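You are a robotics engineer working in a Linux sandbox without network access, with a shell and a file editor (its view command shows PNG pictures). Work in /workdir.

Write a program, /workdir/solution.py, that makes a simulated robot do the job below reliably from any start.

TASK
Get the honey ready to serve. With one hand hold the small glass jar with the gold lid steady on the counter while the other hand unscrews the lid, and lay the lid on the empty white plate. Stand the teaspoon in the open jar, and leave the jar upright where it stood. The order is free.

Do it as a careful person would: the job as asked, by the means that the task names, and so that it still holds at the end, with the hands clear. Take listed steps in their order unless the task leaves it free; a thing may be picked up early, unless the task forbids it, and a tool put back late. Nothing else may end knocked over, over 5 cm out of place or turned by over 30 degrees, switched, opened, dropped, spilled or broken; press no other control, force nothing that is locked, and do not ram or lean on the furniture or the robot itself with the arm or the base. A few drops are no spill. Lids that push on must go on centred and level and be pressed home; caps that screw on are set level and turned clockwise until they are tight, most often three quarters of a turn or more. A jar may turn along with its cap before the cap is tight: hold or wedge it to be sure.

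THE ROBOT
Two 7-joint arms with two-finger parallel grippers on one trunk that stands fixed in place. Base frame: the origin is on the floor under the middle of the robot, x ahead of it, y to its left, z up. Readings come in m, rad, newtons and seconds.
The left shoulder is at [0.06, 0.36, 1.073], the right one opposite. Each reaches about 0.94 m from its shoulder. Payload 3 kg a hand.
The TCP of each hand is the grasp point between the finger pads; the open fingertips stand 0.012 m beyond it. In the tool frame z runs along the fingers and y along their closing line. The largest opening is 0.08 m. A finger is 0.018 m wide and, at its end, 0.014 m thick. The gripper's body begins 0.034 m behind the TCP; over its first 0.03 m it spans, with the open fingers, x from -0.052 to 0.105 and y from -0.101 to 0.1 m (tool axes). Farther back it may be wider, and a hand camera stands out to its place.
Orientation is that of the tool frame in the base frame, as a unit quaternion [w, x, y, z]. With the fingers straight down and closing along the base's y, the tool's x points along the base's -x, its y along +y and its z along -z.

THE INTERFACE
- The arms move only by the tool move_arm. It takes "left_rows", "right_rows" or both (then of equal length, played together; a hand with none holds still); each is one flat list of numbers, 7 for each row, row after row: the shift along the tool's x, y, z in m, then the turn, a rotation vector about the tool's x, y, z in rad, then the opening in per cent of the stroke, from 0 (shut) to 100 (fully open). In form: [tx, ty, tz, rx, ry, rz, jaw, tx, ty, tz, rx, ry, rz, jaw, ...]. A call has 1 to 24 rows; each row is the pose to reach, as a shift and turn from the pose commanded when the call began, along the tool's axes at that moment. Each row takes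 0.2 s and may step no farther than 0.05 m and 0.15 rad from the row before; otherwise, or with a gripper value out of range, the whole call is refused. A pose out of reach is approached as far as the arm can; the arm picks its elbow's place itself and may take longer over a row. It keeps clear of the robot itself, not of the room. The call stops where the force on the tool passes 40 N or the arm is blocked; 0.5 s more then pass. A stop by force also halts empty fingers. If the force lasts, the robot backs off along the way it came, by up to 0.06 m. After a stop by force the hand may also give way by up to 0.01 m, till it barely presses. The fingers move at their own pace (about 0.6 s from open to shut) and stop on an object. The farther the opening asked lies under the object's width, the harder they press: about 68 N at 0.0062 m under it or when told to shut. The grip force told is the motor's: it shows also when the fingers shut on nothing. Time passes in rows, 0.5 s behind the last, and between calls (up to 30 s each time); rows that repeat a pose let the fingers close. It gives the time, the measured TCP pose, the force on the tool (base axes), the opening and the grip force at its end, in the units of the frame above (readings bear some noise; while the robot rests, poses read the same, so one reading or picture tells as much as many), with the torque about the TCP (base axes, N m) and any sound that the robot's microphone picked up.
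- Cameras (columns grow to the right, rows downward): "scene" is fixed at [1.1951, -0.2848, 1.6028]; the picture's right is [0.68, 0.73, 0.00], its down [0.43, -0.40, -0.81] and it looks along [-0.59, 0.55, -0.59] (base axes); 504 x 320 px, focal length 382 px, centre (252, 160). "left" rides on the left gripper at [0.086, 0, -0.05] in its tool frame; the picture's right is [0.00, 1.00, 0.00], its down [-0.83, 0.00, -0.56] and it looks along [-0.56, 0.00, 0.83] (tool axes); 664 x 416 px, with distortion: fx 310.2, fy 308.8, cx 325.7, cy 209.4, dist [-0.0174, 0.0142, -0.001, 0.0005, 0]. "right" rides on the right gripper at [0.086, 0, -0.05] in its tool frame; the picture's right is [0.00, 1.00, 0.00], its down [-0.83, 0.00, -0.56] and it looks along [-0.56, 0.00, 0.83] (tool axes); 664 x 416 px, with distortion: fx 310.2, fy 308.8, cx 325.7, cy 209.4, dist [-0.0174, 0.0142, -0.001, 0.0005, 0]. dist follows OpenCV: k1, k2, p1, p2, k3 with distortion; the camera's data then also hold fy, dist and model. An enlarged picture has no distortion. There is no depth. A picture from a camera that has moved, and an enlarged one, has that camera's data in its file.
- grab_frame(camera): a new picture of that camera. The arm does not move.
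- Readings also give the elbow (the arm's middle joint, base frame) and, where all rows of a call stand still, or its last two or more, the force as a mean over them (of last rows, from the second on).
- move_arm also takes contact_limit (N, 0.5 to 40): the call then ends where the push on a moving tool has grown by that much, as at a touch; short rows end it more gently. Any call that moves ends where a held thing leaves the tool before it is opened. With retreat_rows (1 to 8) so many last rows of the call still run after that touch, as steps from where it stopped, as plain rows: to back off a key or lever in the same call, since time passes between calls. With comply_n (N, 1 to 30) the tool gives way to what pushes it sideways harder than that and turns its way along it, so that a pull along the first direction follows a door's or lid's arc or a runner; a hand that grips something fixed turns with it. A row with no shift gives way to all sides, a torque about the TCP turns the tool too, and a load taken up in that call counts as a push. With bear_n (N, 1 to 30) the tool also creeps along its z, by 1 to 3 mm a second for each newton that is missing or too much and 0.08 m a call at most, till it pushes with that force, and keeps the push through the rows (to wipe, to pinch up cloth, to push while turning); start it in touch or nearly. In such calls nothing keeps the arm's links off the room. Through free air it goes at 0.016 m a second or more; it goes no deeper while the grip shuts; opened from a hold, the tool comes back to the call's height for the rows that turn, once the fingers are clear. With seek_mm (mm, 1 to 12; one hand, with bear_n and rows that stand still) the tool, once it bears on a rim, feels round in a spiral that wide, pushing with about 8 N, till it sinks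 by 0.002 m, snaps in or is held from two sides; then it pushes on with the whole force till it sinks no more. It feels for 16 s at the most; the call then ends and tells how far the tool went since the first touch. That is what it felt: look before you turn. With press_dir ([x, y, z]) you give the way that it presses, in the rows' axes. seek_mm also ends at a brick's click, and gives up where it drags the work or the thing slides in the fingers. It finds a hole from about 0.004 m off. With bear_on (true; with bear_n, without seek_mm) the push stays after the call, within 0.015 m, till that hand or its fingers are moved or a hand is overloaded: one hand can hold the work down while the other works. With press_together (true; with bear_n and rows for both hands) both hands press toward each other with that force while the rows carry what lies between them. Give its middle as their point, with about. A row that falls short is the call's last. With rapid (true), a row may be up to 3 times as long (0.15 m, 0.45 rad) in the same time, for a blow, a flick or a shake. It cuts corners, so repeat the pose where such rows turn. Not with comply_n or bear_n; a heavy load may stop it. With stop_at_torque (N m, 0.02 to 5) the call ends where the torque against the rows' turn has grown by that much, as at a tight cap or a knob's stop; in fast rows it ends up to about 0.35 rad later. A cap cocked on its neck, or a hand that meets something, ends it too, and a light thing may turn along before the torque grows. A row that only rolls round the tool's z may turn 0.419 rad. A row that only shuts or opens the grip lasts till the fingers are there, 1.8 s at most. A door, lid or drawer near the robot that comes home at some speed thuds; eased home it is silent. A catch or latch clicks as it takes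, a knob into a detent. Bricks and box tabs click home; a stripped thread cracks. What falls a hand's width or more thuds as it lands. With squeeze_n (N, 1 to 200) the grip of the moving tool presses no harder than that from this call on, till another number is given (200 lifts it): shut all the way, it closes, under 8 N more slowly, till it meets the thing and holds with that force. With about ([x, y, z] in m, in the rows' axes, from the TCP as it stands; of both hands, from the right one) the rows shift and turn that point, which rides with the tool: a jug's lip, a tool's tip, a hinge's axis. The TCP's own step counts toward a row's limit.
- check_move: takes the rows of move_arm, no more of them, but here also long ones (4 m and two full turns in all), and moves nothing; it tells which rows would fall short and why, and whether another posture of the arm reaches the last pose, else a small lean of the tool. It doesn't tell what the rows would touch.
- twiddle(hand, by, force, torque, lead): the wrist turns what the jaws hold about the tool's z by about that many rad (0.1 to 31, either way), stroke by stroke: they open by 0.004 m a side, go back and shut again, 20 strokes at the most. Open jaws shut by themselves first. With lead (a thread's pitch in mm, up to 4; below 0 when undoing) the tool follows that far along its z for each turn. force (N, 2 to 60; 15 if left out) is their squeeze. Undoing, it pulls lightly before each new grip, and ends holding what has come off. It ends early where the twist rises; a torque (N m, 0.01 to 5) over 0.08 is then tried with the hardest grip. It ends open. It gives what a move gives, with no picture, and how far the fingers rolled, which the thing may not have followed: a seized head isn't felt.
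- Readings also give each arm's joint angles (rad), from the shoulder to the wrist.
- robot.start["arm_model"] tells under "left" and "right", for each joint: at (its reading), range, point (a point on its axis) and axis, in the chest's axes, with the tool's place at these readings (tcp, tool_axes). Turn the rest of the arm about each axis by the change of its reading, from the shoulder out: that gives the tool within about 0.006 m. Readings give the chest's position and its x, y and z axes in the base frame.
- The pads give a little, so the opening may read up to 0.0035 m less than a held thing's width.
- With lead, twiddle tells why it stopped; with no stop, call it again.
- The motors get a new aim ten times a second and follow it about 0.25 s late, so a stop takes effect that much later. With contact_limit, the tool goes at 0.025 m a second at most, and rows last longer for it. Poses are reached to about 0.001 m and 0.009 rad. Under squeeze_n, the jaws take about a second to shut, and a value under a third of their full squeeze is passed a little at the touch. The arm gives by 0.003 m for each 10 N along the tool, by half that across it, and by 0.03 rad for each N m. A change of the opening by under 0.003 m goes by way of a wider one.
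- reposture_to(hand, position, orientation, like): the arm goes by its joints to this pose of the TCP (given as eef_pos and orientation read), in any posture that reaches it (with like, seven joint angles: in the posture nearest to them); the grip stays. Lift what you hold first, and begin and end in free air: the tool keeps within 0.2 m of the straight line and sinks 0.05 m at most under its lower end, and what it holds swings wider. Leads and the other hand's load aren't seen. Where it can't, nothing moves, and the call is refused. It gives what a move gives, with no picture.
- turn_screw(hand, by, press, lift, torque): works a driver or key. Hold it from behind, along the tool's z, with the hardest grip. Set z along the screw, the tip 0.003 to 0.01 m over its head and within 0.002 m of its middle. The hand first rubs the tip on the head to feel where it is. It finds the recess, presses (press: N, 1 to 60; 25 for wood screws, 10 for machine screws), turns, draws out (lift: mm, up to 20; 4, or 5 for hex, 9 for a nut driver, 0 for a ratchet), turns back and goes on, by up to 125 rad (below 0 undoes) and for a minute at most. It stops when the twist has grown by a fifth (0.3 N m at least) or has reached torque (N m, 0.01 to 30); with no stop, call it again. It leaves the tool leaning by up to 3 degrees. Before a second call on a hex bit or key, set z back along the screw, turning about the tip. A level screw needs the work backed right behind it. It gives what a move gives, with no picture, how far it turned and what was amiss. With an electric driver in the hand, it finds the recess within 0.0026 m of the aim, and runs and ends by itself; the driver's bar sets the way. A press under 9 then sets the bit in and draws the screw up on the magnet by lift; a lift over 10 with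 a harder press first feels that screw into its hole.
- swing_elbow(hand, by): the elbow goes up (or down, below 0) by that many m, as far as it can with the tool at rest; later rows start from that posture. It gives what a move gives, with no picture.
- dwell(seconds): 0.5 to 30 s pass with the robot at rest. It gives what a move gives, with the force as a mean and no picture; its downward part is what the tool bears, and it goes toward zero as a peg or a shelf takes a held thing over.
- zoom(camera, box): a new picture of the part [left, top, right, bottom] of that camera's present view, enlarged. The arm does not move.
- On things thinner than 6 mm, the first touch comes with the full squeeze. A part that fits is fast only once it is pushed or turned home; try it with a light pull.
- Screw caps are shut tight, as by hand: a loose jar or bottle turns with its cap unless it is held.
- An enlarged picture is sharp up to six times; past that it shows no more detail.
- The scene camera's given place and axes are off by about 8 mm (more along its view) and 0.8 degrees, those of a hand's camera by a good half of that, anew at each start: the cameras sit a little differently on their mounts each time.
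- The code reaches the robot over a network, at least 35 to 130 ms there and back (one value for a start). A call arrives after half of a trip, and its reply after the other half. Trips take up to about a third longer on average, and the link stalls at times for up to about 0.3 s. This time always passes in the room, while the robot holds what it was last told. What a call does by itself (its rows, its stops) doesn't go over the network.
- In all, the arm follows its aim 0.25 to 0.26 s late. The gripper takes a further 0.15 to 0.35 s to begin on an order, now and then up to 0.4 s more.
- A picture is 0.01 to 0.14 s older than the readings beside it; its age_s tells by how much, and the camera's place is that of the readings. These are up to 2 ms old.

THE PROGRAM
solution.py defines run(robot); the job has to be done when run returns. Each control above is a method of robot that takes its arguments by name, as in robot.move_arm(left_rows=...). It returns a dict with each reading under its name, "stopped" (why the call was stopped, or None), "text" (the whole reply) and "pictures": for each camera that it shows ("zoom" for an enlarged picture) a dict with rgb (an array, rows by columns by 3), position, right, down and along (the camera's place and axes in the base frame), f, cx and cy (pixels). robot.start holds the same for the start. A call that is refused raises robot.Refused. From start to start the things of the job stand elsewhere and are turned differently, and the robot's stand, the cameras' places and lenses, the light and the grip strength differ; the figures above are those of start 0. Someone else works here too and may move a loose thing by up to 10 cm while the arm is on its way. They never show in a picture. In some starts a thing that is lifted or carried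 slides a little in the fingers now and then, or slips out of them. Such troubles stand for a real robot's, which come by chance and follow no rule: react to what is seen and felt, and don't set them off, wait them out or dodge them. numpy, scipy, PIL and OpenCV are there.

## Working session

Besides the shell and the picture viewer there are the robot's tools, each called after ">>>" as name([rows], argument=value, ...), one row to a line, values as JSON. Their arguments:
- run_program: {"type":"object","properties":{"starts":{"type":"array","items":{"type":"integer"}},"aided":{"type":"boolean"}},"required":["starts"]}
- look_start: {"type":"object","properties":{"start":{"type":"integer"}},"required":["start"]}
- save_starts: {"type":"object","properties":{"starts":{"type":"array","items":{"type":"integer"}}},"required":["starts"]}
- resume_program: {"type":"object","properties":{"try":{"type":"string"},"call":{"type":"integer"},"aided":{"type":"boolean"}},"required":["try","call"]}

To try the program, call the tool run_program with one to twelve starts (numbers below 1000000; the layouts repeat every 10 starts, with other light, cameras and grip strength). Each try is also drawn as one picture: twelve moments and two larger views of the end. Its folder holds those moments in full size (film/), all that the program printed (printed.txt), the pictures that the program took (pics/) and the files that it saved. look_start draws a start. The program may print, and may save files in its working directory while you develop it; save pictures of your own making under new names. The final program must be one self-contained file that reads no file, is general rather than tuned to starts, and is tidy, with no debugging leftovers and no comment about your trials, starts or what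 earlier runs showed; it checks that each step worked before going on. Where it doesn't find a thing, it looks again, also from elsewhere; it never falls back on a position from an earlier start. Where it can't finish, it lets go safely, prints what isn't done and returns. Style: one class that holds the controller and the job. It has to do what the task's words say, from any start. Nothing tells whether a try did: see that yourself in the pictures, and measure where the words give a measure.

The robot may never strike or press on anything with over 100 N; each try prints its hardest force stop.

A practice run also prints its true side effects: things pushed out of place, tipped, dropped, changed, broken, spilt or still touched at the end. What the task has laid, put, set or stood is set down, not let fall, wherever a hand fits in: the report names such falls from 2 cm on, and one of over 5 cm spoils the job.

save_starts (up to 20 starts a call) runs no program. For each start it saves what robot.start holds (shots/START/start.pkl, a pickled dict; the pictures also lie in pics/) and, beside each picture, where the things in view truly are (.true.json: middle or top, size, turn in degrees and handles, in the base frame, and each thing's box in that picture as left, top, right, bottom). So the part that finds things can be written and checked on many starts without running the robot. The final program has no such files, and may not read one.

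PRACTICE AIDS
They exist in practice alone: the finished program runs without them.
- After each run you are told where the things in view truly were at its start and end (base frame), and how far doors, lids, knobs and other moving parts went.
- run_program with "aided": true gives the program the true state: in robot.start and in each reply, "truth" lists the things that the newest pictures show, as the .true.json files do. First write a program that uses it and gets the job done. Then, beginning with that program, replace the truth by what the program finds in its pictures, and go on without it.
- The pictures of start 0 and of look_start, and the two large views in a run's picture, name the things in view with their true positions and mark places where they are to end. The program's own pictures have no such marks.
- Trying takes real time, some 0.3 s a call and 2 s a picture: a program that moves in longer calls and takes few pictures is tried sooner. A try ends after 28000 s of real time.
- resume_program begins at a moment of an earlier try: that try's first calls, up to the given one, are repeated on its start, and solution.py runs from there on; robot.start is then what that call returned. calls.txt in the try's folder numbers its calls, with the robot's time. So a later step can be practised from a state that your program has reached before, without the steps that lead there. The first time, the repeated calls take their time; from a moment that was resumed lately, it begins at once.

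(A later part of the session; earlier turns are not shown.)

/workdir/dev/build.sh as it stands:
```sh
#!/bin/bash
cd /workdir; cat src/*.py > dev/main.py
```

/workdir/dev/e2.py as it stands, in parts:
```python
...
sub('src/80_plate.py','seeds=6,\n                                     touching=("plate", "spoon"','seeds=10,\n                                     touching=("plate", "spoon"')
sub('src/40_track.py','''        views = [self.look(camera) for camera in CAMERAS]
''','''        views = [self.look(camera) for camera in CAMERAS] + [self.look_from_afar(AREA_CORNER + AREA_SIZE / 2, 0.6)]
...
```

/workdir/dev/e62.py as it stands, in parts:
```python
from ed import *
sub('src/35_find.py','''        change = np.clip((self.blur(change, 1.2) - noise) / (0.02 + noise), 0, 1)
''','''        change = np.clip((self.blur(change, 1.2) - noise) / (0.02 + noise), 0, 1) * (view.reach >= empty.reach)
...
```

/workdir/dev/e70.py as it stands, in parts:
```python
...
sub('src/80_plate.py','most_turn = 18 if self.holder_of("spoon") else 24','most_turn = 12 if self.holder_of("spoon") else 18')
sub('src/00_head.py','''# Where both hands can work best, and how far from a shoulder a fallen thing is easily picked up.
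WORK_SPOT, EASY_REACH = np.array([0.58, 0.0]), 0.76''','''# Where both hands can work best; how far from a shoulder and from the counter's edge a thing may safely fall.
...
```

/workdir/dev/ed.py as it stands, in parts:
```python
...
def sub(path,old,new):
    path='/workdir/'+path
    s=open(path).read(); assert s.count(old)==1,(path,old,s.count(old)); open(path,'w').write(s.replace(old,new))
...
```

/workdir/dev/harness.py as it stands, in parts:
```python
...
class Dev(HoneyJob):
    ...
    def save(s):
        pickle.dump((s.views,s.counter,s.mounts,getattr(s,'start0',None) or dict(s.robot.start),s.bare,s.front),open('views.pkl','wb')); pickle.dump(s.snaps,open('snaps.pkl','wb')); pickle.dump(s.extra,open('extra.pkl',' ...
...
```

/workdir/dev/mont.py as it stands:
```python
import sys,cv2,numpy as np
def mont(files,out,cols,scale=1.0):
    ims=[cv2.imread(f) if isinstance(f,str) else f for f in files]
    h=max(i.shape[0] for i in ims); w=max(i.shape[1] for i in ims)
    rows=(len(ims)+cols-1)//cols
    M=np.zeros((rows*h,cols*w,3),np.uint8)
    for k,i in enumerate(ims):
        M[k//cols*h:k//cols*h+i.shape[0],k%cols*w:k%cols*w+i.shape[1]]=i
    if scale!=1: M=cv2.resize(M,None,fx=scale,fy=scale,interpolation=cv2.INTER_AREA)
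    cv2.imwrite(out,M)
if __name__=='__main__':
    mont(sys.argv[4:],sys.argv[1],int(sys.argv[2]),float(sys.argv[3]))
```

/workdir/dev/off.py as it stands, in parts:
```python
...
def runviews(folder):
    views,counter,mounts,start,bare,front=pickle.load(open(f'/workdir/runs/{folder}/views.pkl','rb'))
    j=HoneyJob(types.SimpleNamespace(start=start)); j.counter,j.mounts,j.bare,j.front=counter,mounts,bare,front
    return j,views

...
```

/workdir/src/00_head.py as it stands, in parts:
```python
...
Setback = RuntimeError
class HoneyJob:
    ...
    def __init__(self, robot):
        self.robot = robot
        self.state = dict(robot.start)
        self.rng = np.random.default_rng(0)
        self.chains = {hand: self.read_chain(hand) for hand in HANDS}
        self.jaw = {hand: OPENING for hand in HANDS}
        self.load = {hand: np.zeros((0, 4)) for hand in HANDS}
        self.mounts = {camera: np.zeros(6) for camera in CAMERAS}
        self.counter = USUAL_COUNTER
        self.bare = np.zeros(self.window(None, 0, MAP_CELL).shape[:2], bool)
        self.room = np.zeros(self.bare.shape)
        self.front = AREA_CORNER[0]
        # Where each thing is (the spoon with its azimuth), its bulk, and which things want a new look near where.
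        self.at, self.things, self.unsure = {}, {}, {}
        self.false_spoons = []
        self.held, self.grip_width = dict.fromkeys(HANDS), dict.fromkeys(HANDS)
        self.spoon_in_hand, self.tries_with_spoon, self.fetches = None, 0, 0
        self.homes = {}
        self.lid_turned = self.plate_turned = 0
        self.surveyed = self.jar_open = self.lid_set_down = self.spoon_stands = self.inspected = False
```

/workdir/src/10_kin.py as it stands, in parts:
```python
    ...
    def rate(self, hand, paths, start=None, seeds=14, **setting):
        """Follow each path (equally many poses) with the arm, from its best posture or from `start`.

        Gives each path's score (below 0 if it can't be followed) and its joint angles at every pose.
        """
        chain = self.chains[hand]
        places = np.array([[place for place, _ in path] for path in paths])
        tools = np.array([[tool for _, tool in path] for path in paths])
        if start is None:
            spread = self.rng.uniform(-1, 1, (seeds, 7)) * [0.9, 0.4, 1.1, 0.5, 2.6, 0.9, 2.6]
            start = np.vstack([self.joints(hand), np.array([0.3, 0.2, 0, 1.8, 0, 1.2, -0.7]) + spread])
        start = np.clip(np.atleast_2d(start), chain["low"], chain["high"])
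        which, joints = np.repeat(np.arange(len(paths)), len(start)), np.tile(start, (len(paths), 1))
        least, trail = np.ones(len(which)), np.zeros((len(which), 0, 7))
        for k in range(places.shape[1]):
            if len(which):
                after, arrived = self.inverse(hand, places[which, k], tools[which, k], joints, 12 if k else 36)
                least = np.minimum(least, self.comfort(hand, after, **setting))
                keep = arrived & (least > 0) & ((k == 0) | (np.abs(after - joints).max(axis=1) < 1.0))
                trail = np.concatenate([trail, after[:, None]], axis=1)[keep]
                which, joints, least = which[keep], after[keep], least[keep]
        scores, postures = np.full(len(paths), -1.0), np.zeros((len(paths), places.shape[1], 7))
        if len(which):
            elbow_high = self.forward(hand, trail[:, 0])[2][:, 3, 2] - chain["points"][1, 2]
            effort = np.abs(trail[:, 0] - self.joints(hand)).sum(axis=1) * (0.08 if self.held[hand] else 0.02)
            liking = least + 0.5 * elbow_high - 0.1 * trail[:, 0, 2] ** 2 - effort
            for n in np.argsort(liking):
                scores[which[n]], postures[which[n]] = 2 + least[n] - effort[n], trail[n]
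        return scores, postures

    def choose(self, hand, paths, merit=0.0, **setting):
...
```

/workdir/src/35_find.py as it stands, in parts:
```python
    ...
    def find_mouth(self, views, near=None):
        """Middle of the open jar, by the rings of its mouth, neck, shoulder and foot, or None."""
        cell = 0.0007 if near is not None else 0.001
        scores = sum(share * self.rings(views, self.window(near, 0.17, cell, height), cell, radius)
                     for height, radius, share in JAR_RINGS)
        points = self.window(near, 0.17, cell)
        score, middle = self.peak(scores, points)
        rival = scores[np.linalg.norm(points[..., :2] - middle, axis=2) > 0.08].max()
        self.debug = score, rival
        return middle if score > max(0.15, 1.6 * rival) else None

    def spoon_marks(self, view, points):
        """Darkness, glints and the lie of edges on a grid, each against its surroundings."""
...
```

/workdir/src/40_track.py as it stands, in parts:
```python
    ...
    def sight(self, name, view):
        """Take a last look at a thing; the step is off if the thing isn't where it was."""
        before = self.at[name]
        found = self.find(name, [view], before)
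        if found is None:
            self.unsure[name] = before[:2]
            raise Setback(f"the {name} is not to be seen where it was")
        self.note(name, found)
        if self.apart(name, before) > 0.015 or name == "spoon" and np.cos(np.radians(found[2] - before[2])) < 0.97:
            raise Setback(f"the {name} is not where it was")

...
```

```bash
cd /workdir && cat src/60_jar.py src/80_plate.py; ls runs/068_start209/pics | sed -n 1,60p; cat dev/off.py
```

```text
    # ------------------------------------------------------------- the jar

    def hold_pose(self, jar, azimuth, lift=0.0):
        return self.spot(jar, HOLD_HEIGHT + lift) - 0.004 * self.heading(azimuth), self.aim(azimuth, HOLD_PITCH)

    def take_jar(self, hand, azimuth, posture):
        self.travel(hand, posture)
        self.sight("jar", self.look(hand))
        self.free_move(hand, *self.way_in(*self.hold_pose(self.at["jar"], azimuth))[1], step=0.02)
        self.sight("jar", self.look(hand))
        self.unsure["jar"] = self.at["jar"]
        self.free_move(hand, *self.hold_pose(self.at["jar"], azimuth), step=0.005, contact_limit=5)
        self.grasp(hand, "jar")
        del self.unsure["jar"]

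    def press_jar_down(self, hand):
        place, tool = self.pose(hand)
        self.play(hand, [(place, tool)] * 5, bear_n=10, press_dir=(-tool.T @ UP).tolist(), bear_on=True)

    def plan_carrying(self, goal):
        """Hand, azimuth, first posture and line to carry the jar unturned round other things to the goal, or None."""
        way = goal - self.at["jar"]
        aside = np.array([-way[1], way[0]]) / (np.linalg.norm(way) + 1e-6)
        parts = np.linspace(0, 1, 13)[:, None]
        bows = (0, 0.03, -0.03, 0.06, -0.06, 0.1, -0.1)
        lines = [self.at["jar"] + parts * way + bow * np.sin(np.pi * parts) * aside for bow in bows]
        for line in sorted(lines, key=lambda line: -np.minimum(self.room_for("jar", line), JAR_RADIUS + 0.02).sum()):
            plans = []
            for hand in HANDS if line[:, 0].min() > min(self.front + 0.05, *line[[0, -1], 0]) - 0.001 else ():
                azimuths = -SIDE[hand] * np.arange(-30, 136, 15)
                paths = [self.way_in(*self.hold_pose(line[0], azimuth))
                         + [self.hold_pose(place, azimuth, CARRY_LIFT) for place in line[::2]]
                         + self.way_in(*self.hold_pose(goal, azimuth))[::-1] for azimuth in azimuths]
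                scores, postures = self.rate(hand, paths, touching=("jar",), other=False)
                if scores.max() > 0:
                    plans.append((scores.max(), hand, azimuths[scores.argmax()], postures[scores.argmax(), 0], line))
            if plans:
                return max(plans, key=lambda plan: plan[0])[1:]
        return None

    def carry_jar(self, plan):
        if plan is None:
            raise Setback("there is no way to carry the jar where it is wanted")
        hand, azimuth, posture, line = plan
        self.park(OTHER[hand])
        self.take_jar(hand, azimuth, posture)
        self.homes.setdefault("jar", self.at["jar"])
        self.free_move(hand, self.pose(hand)[0] + CARRY_LIFT * UP, step=0.006)
        if self.width(hand) < self.grip_width[hand] - 0.004:
            raise Setback("the jar has slid down in the fingers")
        corners = [self.pose(hand)] + [self.hold_pose(place, azimuth, CARRY_LIFT) for place in line[1:]]
        poses = self.along(corners, 0.015)
        self.check_free(hand, self.play(hand, poses + poses[-1:], contact_limit=4))
        if not self.touch_down(hand, CARRY_LIFT + 0.008):
            raise Setback("the jar has found no footing")
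        self.let_go(hand)

    def plan_making_room(self, suits):
        """A plan to carry the jar to a free spot near the work spot for which suits() holds, or None."""
        stood = self.at["jar"]
        off_plates_way = (0, -0.2 * SIDE[self.plate_hand()] * (self.plate_is_next() or self.astray("plate")))
        spots = self.free_spots("jar", 0.75 * WORK_SPOT + 0.25 * stood + off_plates_way, 0.15)
        for spot in spots[:4] + spots[4:40:6]:
            self.note("jar", spot)
            self.things["jar"].append((*spot, JAR_RADIUS + 0.02, self.counter + JAR_HEIGHT))
            suitable = suits()
            self.note("jar", stood)
            plan = suitable and self.plan_carrying(spot)
            if plan:
                return plan
        return None

    def return_jar(self):
        self.carry_jar(self.plan_carrying(self.homes["jar"]))

    def plate_hand(self):
        return "left" if self.at["plate"][1] > 0 else "right"

    def bearing(self, hand, place):
        """The azimuth from that hand's shoulder to a place."""
        x, y = place[:2] - self.chains[hand]["points"][1, :2]
        return np.degrees(np.arctan2(y, x))

    def plate_nearer(self, by):
        return self.at["plate"] - by * self.heading(self.bearing(self.plate_hand(), self.at["plate"]))[:2]

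    def lid_pose(self, azimuth, lift=0.0):
        return self.spot(self.at["jar"], LID_TOP + lift), self.aim(azimuth, LID_PITCH)

    def plan_strokes(self, hold_azimuth, hold_posture):
        """First and last azimuth of the widest strokes that clear the holding hand, and a posture; or None."""
        swings = [hold_azimuth + 180 + np.array([first, first + sweep]) for sweep in (2 * WIDEST_SWING, 50, 35)
                  for first in np.unique(np.linspace(-WIDEST_SWING, WIDEST_SWING - sweep, 3))]
        paths = [self.way_in(*self.lid_pose((first + last) / 2))
                 + [self.lid_pose(first + part * (last - first)) for part in (0.25, 0, 0.25, 0.5, 0.75, 1)]
                 for first, last in swings]
        choice = self.choose(self.plate_hand(), paths, merit=np.ptp(swings, axis=1) / 40,
                             touching=("jar", "hand"), other=hold_posture)
        return choice and (*swings[choice[0]], choice[1][0])

    def plan_holding(self):
        """Azimuth and first posture of a hold on the jar that lets the hand on the plate's side work, or None."""
        holder = OTHER[self.plate_hand()]
        azimuths = -SIDE[holder] * np.arange(40, 131, 10)
        paths = [self.way_in(*self.hold_pose(self.at["jar"], azimuth)) for azimuth in azimuths]
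        scores, postures = self.rate(holder, paths, touching=("jar",), other=False)
        plans = []
        for n in np.flatnonzero(scores > 0):
            strokes = self.plan_strokes(azimuths[n], postures[n, -1])
            if strokes:
                plans.append((scores[n] + (strokes[1] - strokes[0]) / 40, azimuths[n], postures[n, 0]))
        return max(plans, key=lambda plan: plan[0])[1:] if plans else None

    def open_jar(self):
        """Hold the jar down with one hand and unscrew the lid with the hand on the plate's side."""
        opener = self.plate_hand()
        plan = self.plan_holding()
        if plan is None:
            return self.carry_jar(self.plan_making_room(self.plan_holding))
        self.park(opener)
        self.take_jar(OTHER[opener], *plan)
        self.press_jar_down(OTHER[opener])
        strokes = self.plan_strokes(plan[0], self.joints(OTHER[opener]))
        if strokes is None:
            raise Setback("the lid is out of reach")
        first, last, posture = strokes
        self.travel(opener, posture)
        self.sight("jar", self.look(opener))
        self.free_move(opener, *self.lid_pose((first + last) / 2, 0.02), step=0.015)
        self.free_move(opener, *self.lid_pose((first + last) / 2), step=0.004, contact_limit=4)
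        self.unscrew(opener, first, last)
        self.jar_open = True
        self.carry_lid(opener)
        self.free_move(opener, *self.lid_pose((first + last) / 2, 0.025), turn=0.08)
        self.free_move(opener, self.pose(opener)[0] - 0.05 * self.pose(opener)[1][:, 2], step=0.015)

    def unscrew(self, hand, first, last):
        """Turn the lid anticlockwise, stroke by stroke, till a light pull lifts it off."""
        for _ in range(int(720 / (last - first))):
            rise, next_rise = np.minimum(THREAD_PITCH / 360 * (self.lid_turned + np.array([0, last - first])), 0.003)
            self.free_move(hand, *self.lid_pose(first, rise))
            self.grasp(hand, "lid")
            self.free_move(hand, *self.lid_pose(last, next_rise), turn=0.09)
            self.lid_turned += last - first
            if self.lid_turned >= 270:
                if not self.shift(hand, 0.015 * UP, step=0.001, contact_limit=4):
                    return
                self.free_move(hand, *self.lid_pose(last, next_rise))
                self.press_jar_down(OTHER[hand])
            self.held[hand] = None
            self.set_jaw(hand, OPENING)
        raise Setback("the lid does not come off")

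    # ------------------------------------------------------------- the lid

    def lid_paths(self, place):
        """Ways to come down on a place with the lid, or on the lid, from all sides."""
        return [[(self.spot(place, height), self.aim(azimuth, LID_PITCH))
                 for height in (HOVER, 0.08, PLATE_WELL + LID_HEIGHT)] for azimuth in range(-150, 181, 15)]

    def plan_laying(self, hand, offs=(0, 0.02, 0.03, 0.04), **setting):
        """The pose that lays the lid on the plate, as near its middle as may be, and the first posture; or None."""
        for off in offs:
            paths = self.lid_paths(self.plate_nearer(off))
            choice = self.choose(hand, paths, seeds=6, touching=("plate", "counter", "lid"), **setting)
            if choice is not None:
                return paths[choice[0]][-1], choice[1][0]
        return None

    def lay_lid(self):
        hand = self.holder_of("lid")
        plan = self.plan_laying(hand)
        if plan is None:
            self.park(OTHER[hand])
            plan = self.plan_laying(hand)
        if plan is None:
            return self.put_away()
        (place, tool), posture = plan
        self.travel(hand, posture)
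        self.sight("plate", self.look(hand))
        self.free_move(hand, place + 0.025 * UP, tool, step=0.02)
        if not self.touch_down(hand, 0.035):
            raise Setback("the lid has not met the plate")
        self.let_go(hand)
        self.lid_set_down = True

    def pick_lid(self):
        hand = self.plate_hand()
        self.park(OTHER[hand])
        paths = self.lid_paths(self.at["lid"])
        choice = (self.choose(hand, paths, seeds=6, touching=("counter", "lid"))
                  or self.choose(hand, paths, seeds=6, touching=("plate", "counter", "lid")))
        if choice is None:
            return self.clear_jar_from("lid")
        self.travel(hand, choice[1][0])
        self.sight("lid", self.look(hand))
        self.free_move(hand, self.spot(self.at["lid"], 0.045), paths[choice[0]][-1][1], step=0.02)
        self.touch_down(hand, 0.035)
        self.grasp(hand, "lid")
        self.carry_lid(hand)
        self.free_move(hand, self.pose(hand)[0] + 0.06 * UP, step=0.012)

    def clear_jar_from(self, name):
        """Make room for the hand by a thing that can't be picked up."""
        if self.apart("jar", self.at[name]) > 0.2:
            raise Setback(f"the {name} is out of reach")
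        self.carry_jar(self.plan_making_room(lambda: self.apart("jar", self.at[name]) > 0.2))

    # ----------------------------------------------------------- the plate
    # A plate that is beyond the hand's reach is walked nearer with the spoon, and pushed back with the lid on it.

    def swing_path(self, plate, tip, side, sweep, slant, dip):
        """Poses in which the edge of the spoon's bowl tips the plate onto its foot and swings it round that point.

        The fingers close along the load, so that the spoon doesn't turn between them.
        """
        azimuth = self.bearing(self.plate_hand(), self.at["plate"])
        outward = [self.heading(azimuth + 180 - side * angle) for angle in 15 + sweep * np.linspace(0.25, 1.25, 5)]
        way = (tip - SPOON_PIVOT) / np.linalg.norm(tip - SPOON_PIVOT)
        load = np.sign(slant) * (UP - 0.25 * outward[2])
        tool = Rotation.align_vectors([self.aim(azimuth + slant, dip)[:, 2], load], [way, (0, 1, 0)],
                                      weights=[np.inf, 1])[0].as_matrix()
        bowl = tool @ (tip - 0.014 * way + 0.003 * np.cross((0, 1, 0), way))
        arc = [self.spot(plate) + PLATE_FOOT * outward[0] + 0.042 * out - bowl for out in outward]
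        places = ([arc[0] + 0.055 * UP - 0.14 * self.heading(azimuth), arc[0] + 0.04 * UP]
                  + [place + 0.017 * UP for place in arc] + [arc[-1] + 0.045 * UP])
        return [(place, tool) for place in places]

    def plan_swing(self, hand, plate, tip, side, widest, **setting):
        """Score, path and first posture of the widest swing that the arm can make."""
        shapes = list(itertools.product(widest * np.array([1, 0.8, 0.62, 0.45]), (15, 25, 35), (32, 35, 38, 42)))
        paths = [self.swing_path(plate, tip, side, sweep, SIDE[hand] * slant, dip) for sweep, slant, dip in shapes]
        scores, postures = self.rate(hand, paths, seeds=8, touching=("plate", "spoon", "counter"), jaw=0, **setting)
        lowest = [min(place[2] + HAND_BALLS[:, :3] @ tool[2] - HAND_BALLS[:, 3]) for _, _, (place, tool), *_ in paths]
        scores[np.array(lowest) < self.counter + 0.012] = -1
        best = np.argmax((scores > 0) * (scores + np.array(shapes)[:, 0] / 15))
        self.debug = shapes[best]
        return scores[best], paths[best], postures[best, 0]

    def plate_is_next(self):
        most_turn = 12 if self.holder_of("spoon") else 18
        return not self.lid_laid() and (abs(self.plate_turned) > most_turn or self.plate_too_far())

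    def plate_too_far(self):
        """Whether the lid can't be laid; as long as the spoon is at hand, some reach to spare is asked for."""
        offs = (0, 0.024) if self.holder_of("spoon") else (0, 0.032)
        return self.plan_laying(self.plate_hand(), offs, other=False) is None

    def swing_plate(self):
        """Walk the plate one step nearer, on the side that undoes the turn it has got so far."""
        hand, side = self.holder_of("spoon"), 1 if self.plate_turned >= 0 else -1
        self.tries_with_spoon += 1
        widest = min(1.4 * abs(self.plate_turned) + (28 if self.plate_too_far() else 5), WIDEST_SWEEP)
        score, path, posture = self.plan_swing(hand, self.at["plate"], self.spoon_in_hand, side, widest)
        if score < 0:
            return self.put_away()
        self.travel(hand, posture)
        seen_at = self.at["plate"]
        empty = self.look_from_afar(seen_at)
        self.sight("plate", empty)
        self.free_move(hand, *path[1], step=0.015)
        self.sight_tip(hand, empty, self.look_from_afar(seen_at))
        before = self.at["plate"]
        score, path, _ = self.plan_swing(hand, before, self.spoon_in_hand, side, widest, start=self.joints(hand))
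        if score < 0:
            raise Setback("the spoon has turned too far in the fingers")
        self.homes.setdefault("plate", before)
        self.unsure["plate"] = before
        self.free_move(hand, *path[1], step=0.008, turn=0.06)
        if not self.touch_down(hand, 0.035):
            raise Setback("the spoon has not met the plate")
        sink = self.pose(hand)[0] - path[2][0] - 0.012 * UP
        arc = [self.pose(hand)] + [(place + sink, tool) for place, tool in path[2:-1]]
        self.check_free(hand, self.play(hand, self.along(arc, 0.004), contact_limit=6))
        self.free_move(hand, *path[-1], step=0.003)
        after = self.find_plate([self.look_from_afar(before)], before)
        if after is not None and np.linalg.norm(after - before) < 1.4 * PLATE_FOOT:
            self.note("plate", after)
            self.plate_turned -= side * np.degrees(2 * np.arcsin(self.apart("plate", before) / 2 / PLATE_FOOT))
            if self.apart("plate", before) > 0.006:
                self.tries_with_spoon = self.fetches = 0

    def pushing_path(self, short, pitch):
        """Poses in which two fingertips push the plate by its rim to that far short of where it stood."""
        way = self.homes["plate"] - self.at["plate"]
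        azimuth = np.degrees(np.arctan2(*way[::-1]))
        ahead, tool = self.heading(azimuth), self.aim(azimuth, pitch)
        first = self.spot(self.at["plate"], 0.025) - (PLATE_RADIUS + 0.03) * ahead
        last = self.spot(self.homes["plate"], 0.025) - (PLATE_RADIUS + 0.01 + short) * ahead
        return ([(first + 0.12 * UP, tool)] + [(first + part * (last - first), tool) for part in (0, 0.5, 0.8, 1)]
                + self.way_in(last - 0.015 * ahead, tool)[::-1])

    def plan_pushing(self):
        """Shortfall and pitch of the push that takes the plate nearest to where it stood, and a posture; or None."""
        shapes = np.array(list(itertools.product(np.arange(0, HOME_SLACK["plate"] - 0.005, 0.004), (39, 42, 46))))
        choice = self.choose(self.plate_hand(), [self.pushing_path(*shape) for shape in shapes],
                             merit=-100 * shapes[:, 0], touching=("plate", "lid"), jaw=0.03, other=False)
        return choice and (shapes[choice[0]], choice[1][0])

    def push_plate_back(self):
        hand, plan = self.plate_hand(), self.plan_pushing()
        if plan is None:
            return self.carry_jar(self.plan_making_room(self.plan_pushing))
        shape, posture = plan
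        self.park(OTHER[hand])
        self.travel(hand, posture)
        self.sight("plate", self.look(hand))
        _, first, _, _, last, clear, *_ = self.pushing_path(*shape)
        self.jaw[hand] = 0.03
        self.free_move(hand, first[0] + 0.03 * UP, first[1], step=0.02)
        self.free_move(hand, *first, step=0.004, contact_limit=3)
        self.unsure.update(plate=self.homes["plate"], lid=self.homes["plate"])
        self.free_move(hand, *last, step=0.004, contact_limit=12)
        self.free_move(hand, *clear, step=0.006)
        self.let_go(hand)
000_left.json
000_left.png
000_right.json
000_right.png
000_scene.json
000_scene.png
002_left.json
002_left.png
004_right.json
004_right.png
006_scene.json
006_scene.png
008_scene.json
008_scene.png
009_zoom.json
009_zoom.png
014_left.json
014_left.png
017_left.json
017_left.png
021_left.json
021_left.png
026_left.json
026_left.png
032_right.json
032_right.png
035_right.json
035_right.png
039_right.json
039_right.png
044_right.json
044_right.png
052_left.json
052_left.png
055_left.json
055_left.png
076_right.json
076_right.png
080_right.json
080_right.png
083_right.json
083_right.png
092_left.json
092_left.png
141_left.json
141_left.png
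155_right.json
155_right.png
160_left.json
160_left.png
168_left.json
168_left.png
186_right.json
186_right.png
190_right.json
190_right.png
205_right.json
205_right.png
206_zoom.json
206_zoom.png
import sys,pickle,json,time,types; sys.path.insert(0,'/workdir/dev')
from main import *
from mont import mont
np.set_printoptions(precision=4,suppress=True,linewidth=200)
def truth(k):
    T={}
    for c in ('scene','left','right'):
        for o in json.load(open(f'/workdir/shots/{k%10}/pics/000_{c}.true.json'))['things']:
            if 'centre' in o: T[o['name']]=o
    return T
def load(k,run='011'):
    shots,start=pickle.load(open(f'/workdir/runs/{run}_start{k}/survey.pkl','rb'))
    j=HoneyJob(types.SimpleNamespace(start=start)); V=[]
    for c,p,st in shots:
        j.state.update(st); V.append(j.read_picture(c,p))
    return j,V
def cal(k,run='011'):
    import os
    j,V=load(k,run); f=f'/workdir/dev/cal_{run}_{k}.pkl'
    if os.path.exists(f): j.counter,j.mounts=pickle.load(open(f,'rb'))
    else:
        j.calibrate(V[:3]); j.calibrate(V); pickle.dump((j.counter,j.mounts),open(f,'wb'))
    return j,V

def runviews(folder):
    views,counter,mounts,start,bare,front=pickle.load(open(f'/workdir/runs/{folder}/views.pkl','rb'))
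    j=HoneyJob(types.SimpleNamespace(start=start)); j.counter,j.mounts,j.bare,j.front=counter,mounts,bare,front
    return j,views

def snap(folder,n):
    j,views=runviews(folder)
    S=pickle.load(open(f'/workdir/runs/{folder}/snaps.pkl','rb'))
    j.__dict__.update(pickle.loads(S[n])); return j,views

def snap2(folder,n):
    k=int(folder.split('start')[1])%10
    start=pickle.load(open(f'/workdir/shots/{k}/start.pkl','rb'))
    j=HoneyJob(types.SimpleNamespace(start=start))
    S=pickle.load(open(f'/workdir/runs/{folder}/snaps.pkl','rb'))
    j.__dict__.update(pickle.loads(S[n])); return j
def explain(j,hand,path,seeds=40,**setting):
    chain=j.chains[hand]
    spread=j.rng.uniform(-1,1,(seeds,7))*[0.9,0.4,1.1,0.5,2.6,0.9,2.6]
    q=np.clip(np.array([0.3,0.2,0,1.8,0,1.2,-0.7])+spread,chain['low'],chain['high'])
    alive=np.ones(seeds,bool)
    for k,(p,t) in enumerate(path):
        a,arr=j.inverse(hand,np.tile(p,(seeds,1)),np.tile(t,(seeds,1,1)),q,12 if k else 36)
        ag,hg=j.clearance(hand,a,**setting); lim=np.minimum(a-chain['low'],chain['high']-a).min(axis=1)
        step=np.abs(a-q).max(axis=1) if k else np.zeros(seeds)
        ok=dict(arr=arr,arm=ag>0.015,hand=hg>0.003,lim=lim>0.08,elbow=a[:,3]>0.55,step=step<1)
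        print(k,p.round(3),'alive',alive.sum(),{n:int((alive&~v).sum()) for n,v in ok.items()},'best arm %.3f hand %.3f'%(ag[alive&arr].max(initial=-9),hg[alive&arr].max(initial=-9)))
        for v in ok.values(): alive&=v
        q=a
    print('end alive',alive.sum()); return q[alive]
```

```bash
cd /workdir && cat > dev/t70.py <<'E'
from off import *
j,views=runviews('068_start209')
L=[v for v in views if v[1]=='take_jar' and v[0] in (181,184)]
from PIL import Image
im=np.hstack([v[2].rgb for v in L]); Image.fromarray(im).save('/tmp/a.png')
print([(v[0],v[2].rgb.shape) for v in L])
E
cd dev && python t70.py; grep -n "slid down" -B12 ../runs/068_start201/log.txt | cut -c1-250
```

```text
[(181, (416, 664, 3)), (184, (416, 664, 3))]
27-[41 64s] reposture_to right {} p [ 0.4199 -0.4204  1.2643] F [1.1, -1.0, -0.7] T [-0.01, 0.0, -0.06] w 0.0798 clr [0.233 0.228] 
28-[41 64s] == take_jar ['left', np.int64(-60)] 
29-[42 66s] reposture_to left {} p [0.5985 0.3083 1.1974] F [-0.2, -0.8, 0.3] T [0.06, 0.0, 0.0] w 0.0799 clr [0.24  0.234] 
30-[43 68s] reposture_to left {} p [0.7702 0.3204 1.0847] F [0.7, -1.1, 0.4] T [0.01, 0.02, -0.01] w 0.0799 clr [0.122 0.072] 
31-[45 69s]     find_lid 1 -> [0.8096 0.2532] score [0.91 0.65] err mm [0.6 0.2]
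32-[46 71s] move_arm left {} p [0.7707 0.3212 0.9942] F [-0.9, 0.0, 0.2] T [0.01, 0.01, 0.0] w 0.0799 clr [0.035 0.024] 
33-[48 72s]     find_lid 1 -> [0.8096 0.252 ] score [0.92 0.55] err mm [ 0.6 -1. ]
34-[49 76s] move_arm left {'contact_limit': 5} p [0.8066 0.2552 0.9854] F [0.5, 0.2, 0.4] T [0.01, 0.0, 0.05] w 0.0799 clr [ 0.036 -0.   ] 
35-[50 78s] move_arm left {'squeeze_n': 60} p [0.8066 0.2555 0.9852] F [0.1, 0.8, -0.2] T [-0.01, 0.01, 0.01] w 0.0688 clr [ 0.036 -0.012] 
36-[51 80s] move_arm left {} p [0.8076 0.2551 1.0064] F [-0.6, 1.5, 1.7] T [0.0, 0.0, 0.02] w 0.0604 clr [ 0.057 -0.012] 
37-[51 80s]    TRUTH honey jar [0.809 0.253 0.973] 41.0 0
38-[51 80s]    TRUTH lid [0.809 0.253 1.018] 41.0 0
39:[51 80s] SETBACK carry_jar the jar has slid down in the fingers
40:[51 80s] SETBACK open_jar the jar has slid down in the fingers
```

View /tmp/a.png

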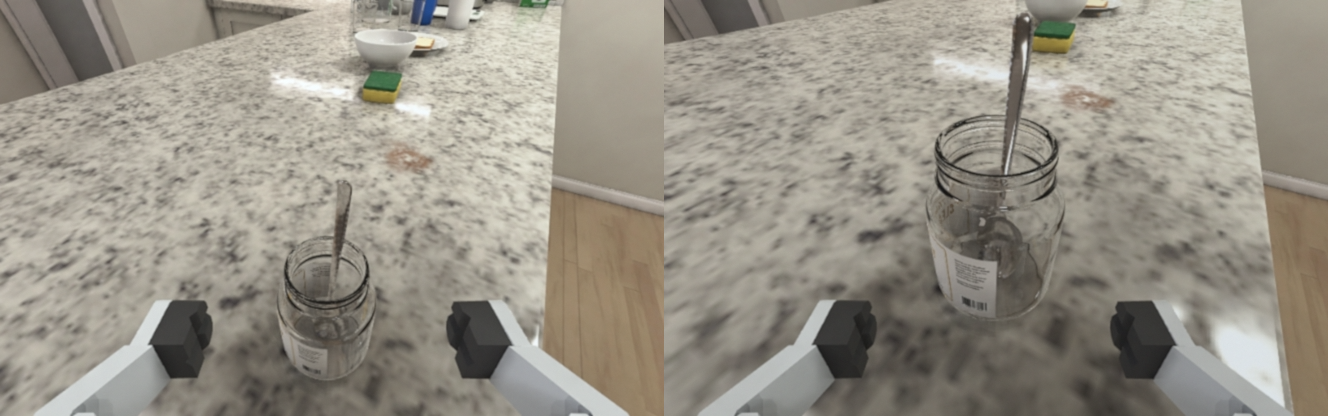

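```bash
cd /workdir/dev && cat > e71.py <<'E'
from ed import *
sub('src/35_find.py','''        self.debug = score, rival
        return middle if score > max(0.15, 1.6 * rival) else None
''','''        self.debug = score, rival
        expected = near is not None and np.linalg.norm(middle - near) < 0.004
        return middle if score > max(0.15, 1.6 * rival) or expected and score > 0.2 else None
''')
sub('src/40_track.py','''            self.unsure[name] = before[:2]
            raise Setback(f"the {name} is not to be seen where it was")
''','''            self.unsure[name] = before[:2]
            self.variety = min(self.variety + 0.3, 1.5)
            raise Setback(f"the {name} is not to be seen where it was")
''')
sub('src/10_kin.py','''                scores[which[n]], postures[which[n]] = 2 + least[n] - effort[n], trail[n]
        return scores, postures
''','''                scores[which[n]], postures[which[n]] = 2 + least[n] - effort[n], trail[n]
        return scores + (scores > 0) * self.rng.uniform(0, self.variety, len(paths)), postures
''')
sub('src/00_head.py','''        self.homes = {}
''','''        self.homes = {}
        # Grows with each look that misses, so that the next try is made from another side.
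        self.variety = 0.0
''')
E
python e71.py && sh build.sh && cat ../src/30_camera.py | sed -n 1,150p
```

```text
    # ------------------------------------------------------------- cameras

    def read_picture(self, camera, picture):
        """A view: the picture, its camera's data and the balls of the robot that may hide things."""
        fingers = [self.pose(hand)[0] + self.pose(hand)[1] @ (0, side * (self.width(hand) / 2 + out), back)
                   for hand in HANDS for side in (-1, 1)
                   for out, back in ((0.006, 0.004), (0.008, -0.01), (0.014, -0.024), (0.018, -0.038))]
        centres, radii = zip(*(self.whole_arm(hand) for hand in HANDS), (fingers, np.full(len(fingers), 0.0135)))
        view = SimpleNamespace(
            camera=camera, rgb=np.ascontiguousarray(picture["rgb"]), position=np.array(picture["position"]),
            axes=np.column_stack([picture["right"], picture["down"], picture["along"]]),
            focal=np.array([picture["f"], picture.get("fy") or picture["f"]]),
            centre=np.array([picture["cx"], picture["cy"]]) - 0.5,
            lens=np.array(picture["dist"] if picture.get("dist") is not None else np.zeros(5), float))
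        view.size = np.array(view.rgb.shape[1::-1])
        view.reach = self.sight_range(view, np.vstack(centres), np.concatenate(radii))
        return view

    def sight_range(self, view, centres, radii):
        """How far each pixel sees before one of these balls is in the way."""
        coarse = view.size // 4
        pixels = (np.dstack(np.meshgrid(*map(np.arange, coarse))).reshape(-1, 2) + 0.5) * view.size / coarse
        eye, rays = self.rays(view, pixels)
        apart = np.linalg.norm(centres - eye, axis=1) > radii + 0.025
        away, radii = centres[apart] - eye, radii[apart]
        ranges = np.linalg.norm(away, axis=1)
        reach = np.where(rays @ away.T > np.sqrt(ranges ** 2 - radii ** 2), ranges, 9.0).min(axis=1)
        reach = cv2.erode(reach.reshape(coarse[::-1]).astype(np.float32), np.ones((3, 3)))
        return cv2.resize(reach, view.size.tolist(), interpolation=cv2.INTER_NEAREST)

    def look(self, camera):
        self.call("dwell", seconds=0.5)
        return self.read_picture(camera, self.call("grab_frame", camera=camera)["pictures"][camera])

    def look_closer(self, view, point, size):
        """An enlarged picture, about that many m high, round a point in a view just taken."""
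        half = size / 2 * view.focal[0] / np.linalg.norm(point - view.position) * view.size / view.size[1]
        half = np.minimum(half, view.size / 2)
        middle = np.clip(self.project(view, point), half, view.size - half)
        reply = self.call("zoom", camera=view.camera, box=[*(middle - half).tolist(), *(middle + half).tolist()])
        return self.read_picture(view.camera, reply["pictures"]["zoom"])

    def look_from_afar(self, place, size=0.34):
        return self.look_closer(self.look("scene"), self.spot(place), size)

    def eye(self, view):
        """Place and axes of a view's camera, corrected for how it sits on its mount."""
        mount = self.mounts[view.camera]
        return view.position + view.axes @ mount[:3], view.axes @ Rotation.from_rotvec(mount[3:]).as_matrix()

    def project(self, view, points):
        """Pixels of points in the base frame; those behind the camera land outside the picture."""
        eye, axes = self.eye(view)
        local = (np.asarray(points) - eye) @ axes
        x, y = np.moveaxis(np.clip(local[..., :2] / np.maximum(local[..., 2:], 1e-6), -1.6, 1.6), -1, 0)
        k1, k2, p1, p2, k3 = view.lens
        square = x * x + y * y
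        radial = 1 + square * (k1 + square * (k2 + square * k3))
        bent = np.stack([x * radial + 2 * p1 * x * y + p2 * (square + 2 * x * x),
                         y * radial + 2 * p2 * x * y + p1 * (square + 2 * y * y)], axis=-1)
        return np.where(square[..., None] < 2.4, bent * view.focal + view.centre, -1e4)

    def rays(self, view, pixels):
        """The camera's place and unit vectors from it through the pixels."""
        eye, axes = self.eye(view)
        flat = (np.asarray(pixels, float) - view.centre) / view.focal
        flat = cv2.undistortPoints(flat.reshape(-1, 1, 2), np.eye(3), view.lens)[:, 0]
        rays = np.column_stack([flat, np.ones(len(flat))]) @ axes.T
        return eye, rays / np.linalg.norm(rays, axis=1, keepdims=True)

    def on_level(self, view, pixels, height=0.0):
        """Where the pixels' rays meet the level that high over the counter."""
        eye, rays = self.rays(view, pixels)
        return eye + rays * ((self.counter + height - eye[2]) / np.minimum(rays[:, 2], -1e-3))[:, None]

    def grid(self, corner, size, cell, height=0.0):
        """Points of a level grid; rows run along y and columns along x."""
        x, y = np.meshgrid(*(start + np.arange(round(extent / cell)) * cell for start, extent in zip(corner, size)))
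        return np.dstack([x, y, np.full_like(x, self.counter + height)])

    def sample(self, view, image, points):
        """An image of this view at a grid of points, and which of them are in sight."""
        pixels = self.project(view, points).astype(np.float32)
        ranges = np.linalg.norm(points - view.position, axis=-1)
        return (cv2.remap(image, pixels, None, cv2.INTER_LINEAR, borderMode=cv2.BORDER_REPLICATE),
                cv2.remap(view.reach, pixels, None, cv2.INTER_NEAREST) > ranges)

    def coarseness(self, view, points):
        """About how much of the counter one pixel covers at these points, in m."""
        away = points - self.eye(view)[0]
        depth = np.maximum(away @ view.axes[:, 2], 1e-3)
        return depth / view.focal[0] * np.sqrt(depth / np.abs(away[..., 2]))

    def landmarks(self, view):
        """Pixels and descriptors of the specks on the counter, described as seen from above."""
        cell = 0.0015
        points = self.grid(AREA_CORNER, AREA_SIZE, cell)
        gray, seen = self.sample(view, cv2.cvtColor(view.rgb, cv2.COLOR_RGB2GRAY), points)
        seen = cv2.erode((seen & (self.coarseness(view, points) < 0.004)).astype(np.uint8), np.ones((9, 9)))
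        sift = cv2.SIFT_create(2500, contrastThreshold=0.02)
        specks = {speck.pt: cv2.KeyPoint(*speck.pt, speck.size, 0) for speck in sift.detect(gray, seen)}
        specks, descriptors = sift.compute(gray, list(specks.values()))
        if len(specks) < 2:
            return np.zeros((0, 2)), np.zeros((0, 128), np.float32)
        places = AREA_CORNER + (np.array([speck.pt for speck in specks]) - 0.25) * cell
        return self.project(view, np.column_stack([places, np.full(len(places), self.counter)])), descriptors

    def pair_up(self, views):
        """For each two views, the pixels in both of specks that they share."""
        pairs = []
        marks = [(view, *self.landmarks(view)) for view in views]
        for (first, pixels, looks), (second, others, other_looks) in itertools.combinations(marks, 2):
            if min(len(pixels), len(others)) < 12:
                continue
            found = np.array([(best.queryIdx, best.trainIdx) for best, rival
                              in cv2.BFMatcher().knnMatch(looks, other_looks, k=2)
                              if best.distance < 0.75 * rival.distance]).reshape(-1, 2)
            if len(found) >= 12:
                here, there = pixels[found[:, 0]], others[found[:, 1]]
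                _, agree = cv2.estimateAffine2D(self.on_level(first, here)[:, :2] * 1000,
                                                self.on_level(second, there)[:, :2] * 1000, ransacReprojThreshold=3)
                agree = np.flatnonzero(agree)
                if len(agree) >= 12:
                    agree = self.rng.permutation(agree)[:80]
                    pairs.append((first, here[agree], second, there[agree]))
        return pairs

    def calibrate(self, views):
        """Fit the counter's height and the cameras' mounts so that the views agree on the counter."""
        pairs = self.pair_up(views)
        if not pairs:
            raise Setback("the views have nothing in common")

        def misfit(values):
            self.counter = values[0]
            self.mounts = dict(zip(CAMERAS, values[1:].reshape(-1, 6)))
            errors = [values[1:] / np.tile([0.005] * 3 + [0.01] * 3, len(CAMERAS))]
            for first, here, second, there in pairs:
                one, two = self.on_level(first, here), self.on_level(second, there)
                blur = np.hypot(self.coarseness(first, one), self.coarseness(second, two))
                errors.append(((one - two)[:, :2] / blur[:, None]).ravel())
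            return np.concatenate(errors)

        start = np.concatenate([[self.counter]] + [self.mounts[camera] for camera in CAMERAS])
        return misfit(least_squares(misfit, start, loss="soft_l1", x_scale=0.01).x)
```

```bash
cd /workdir && sed -i 's/np.linalg.norm(middle - near) < 0.004/np.linalg.norm(middle - near[:2]) < 0.004/' src/35_find.py && sh dev/build.sh
```

```text
(no output)
```

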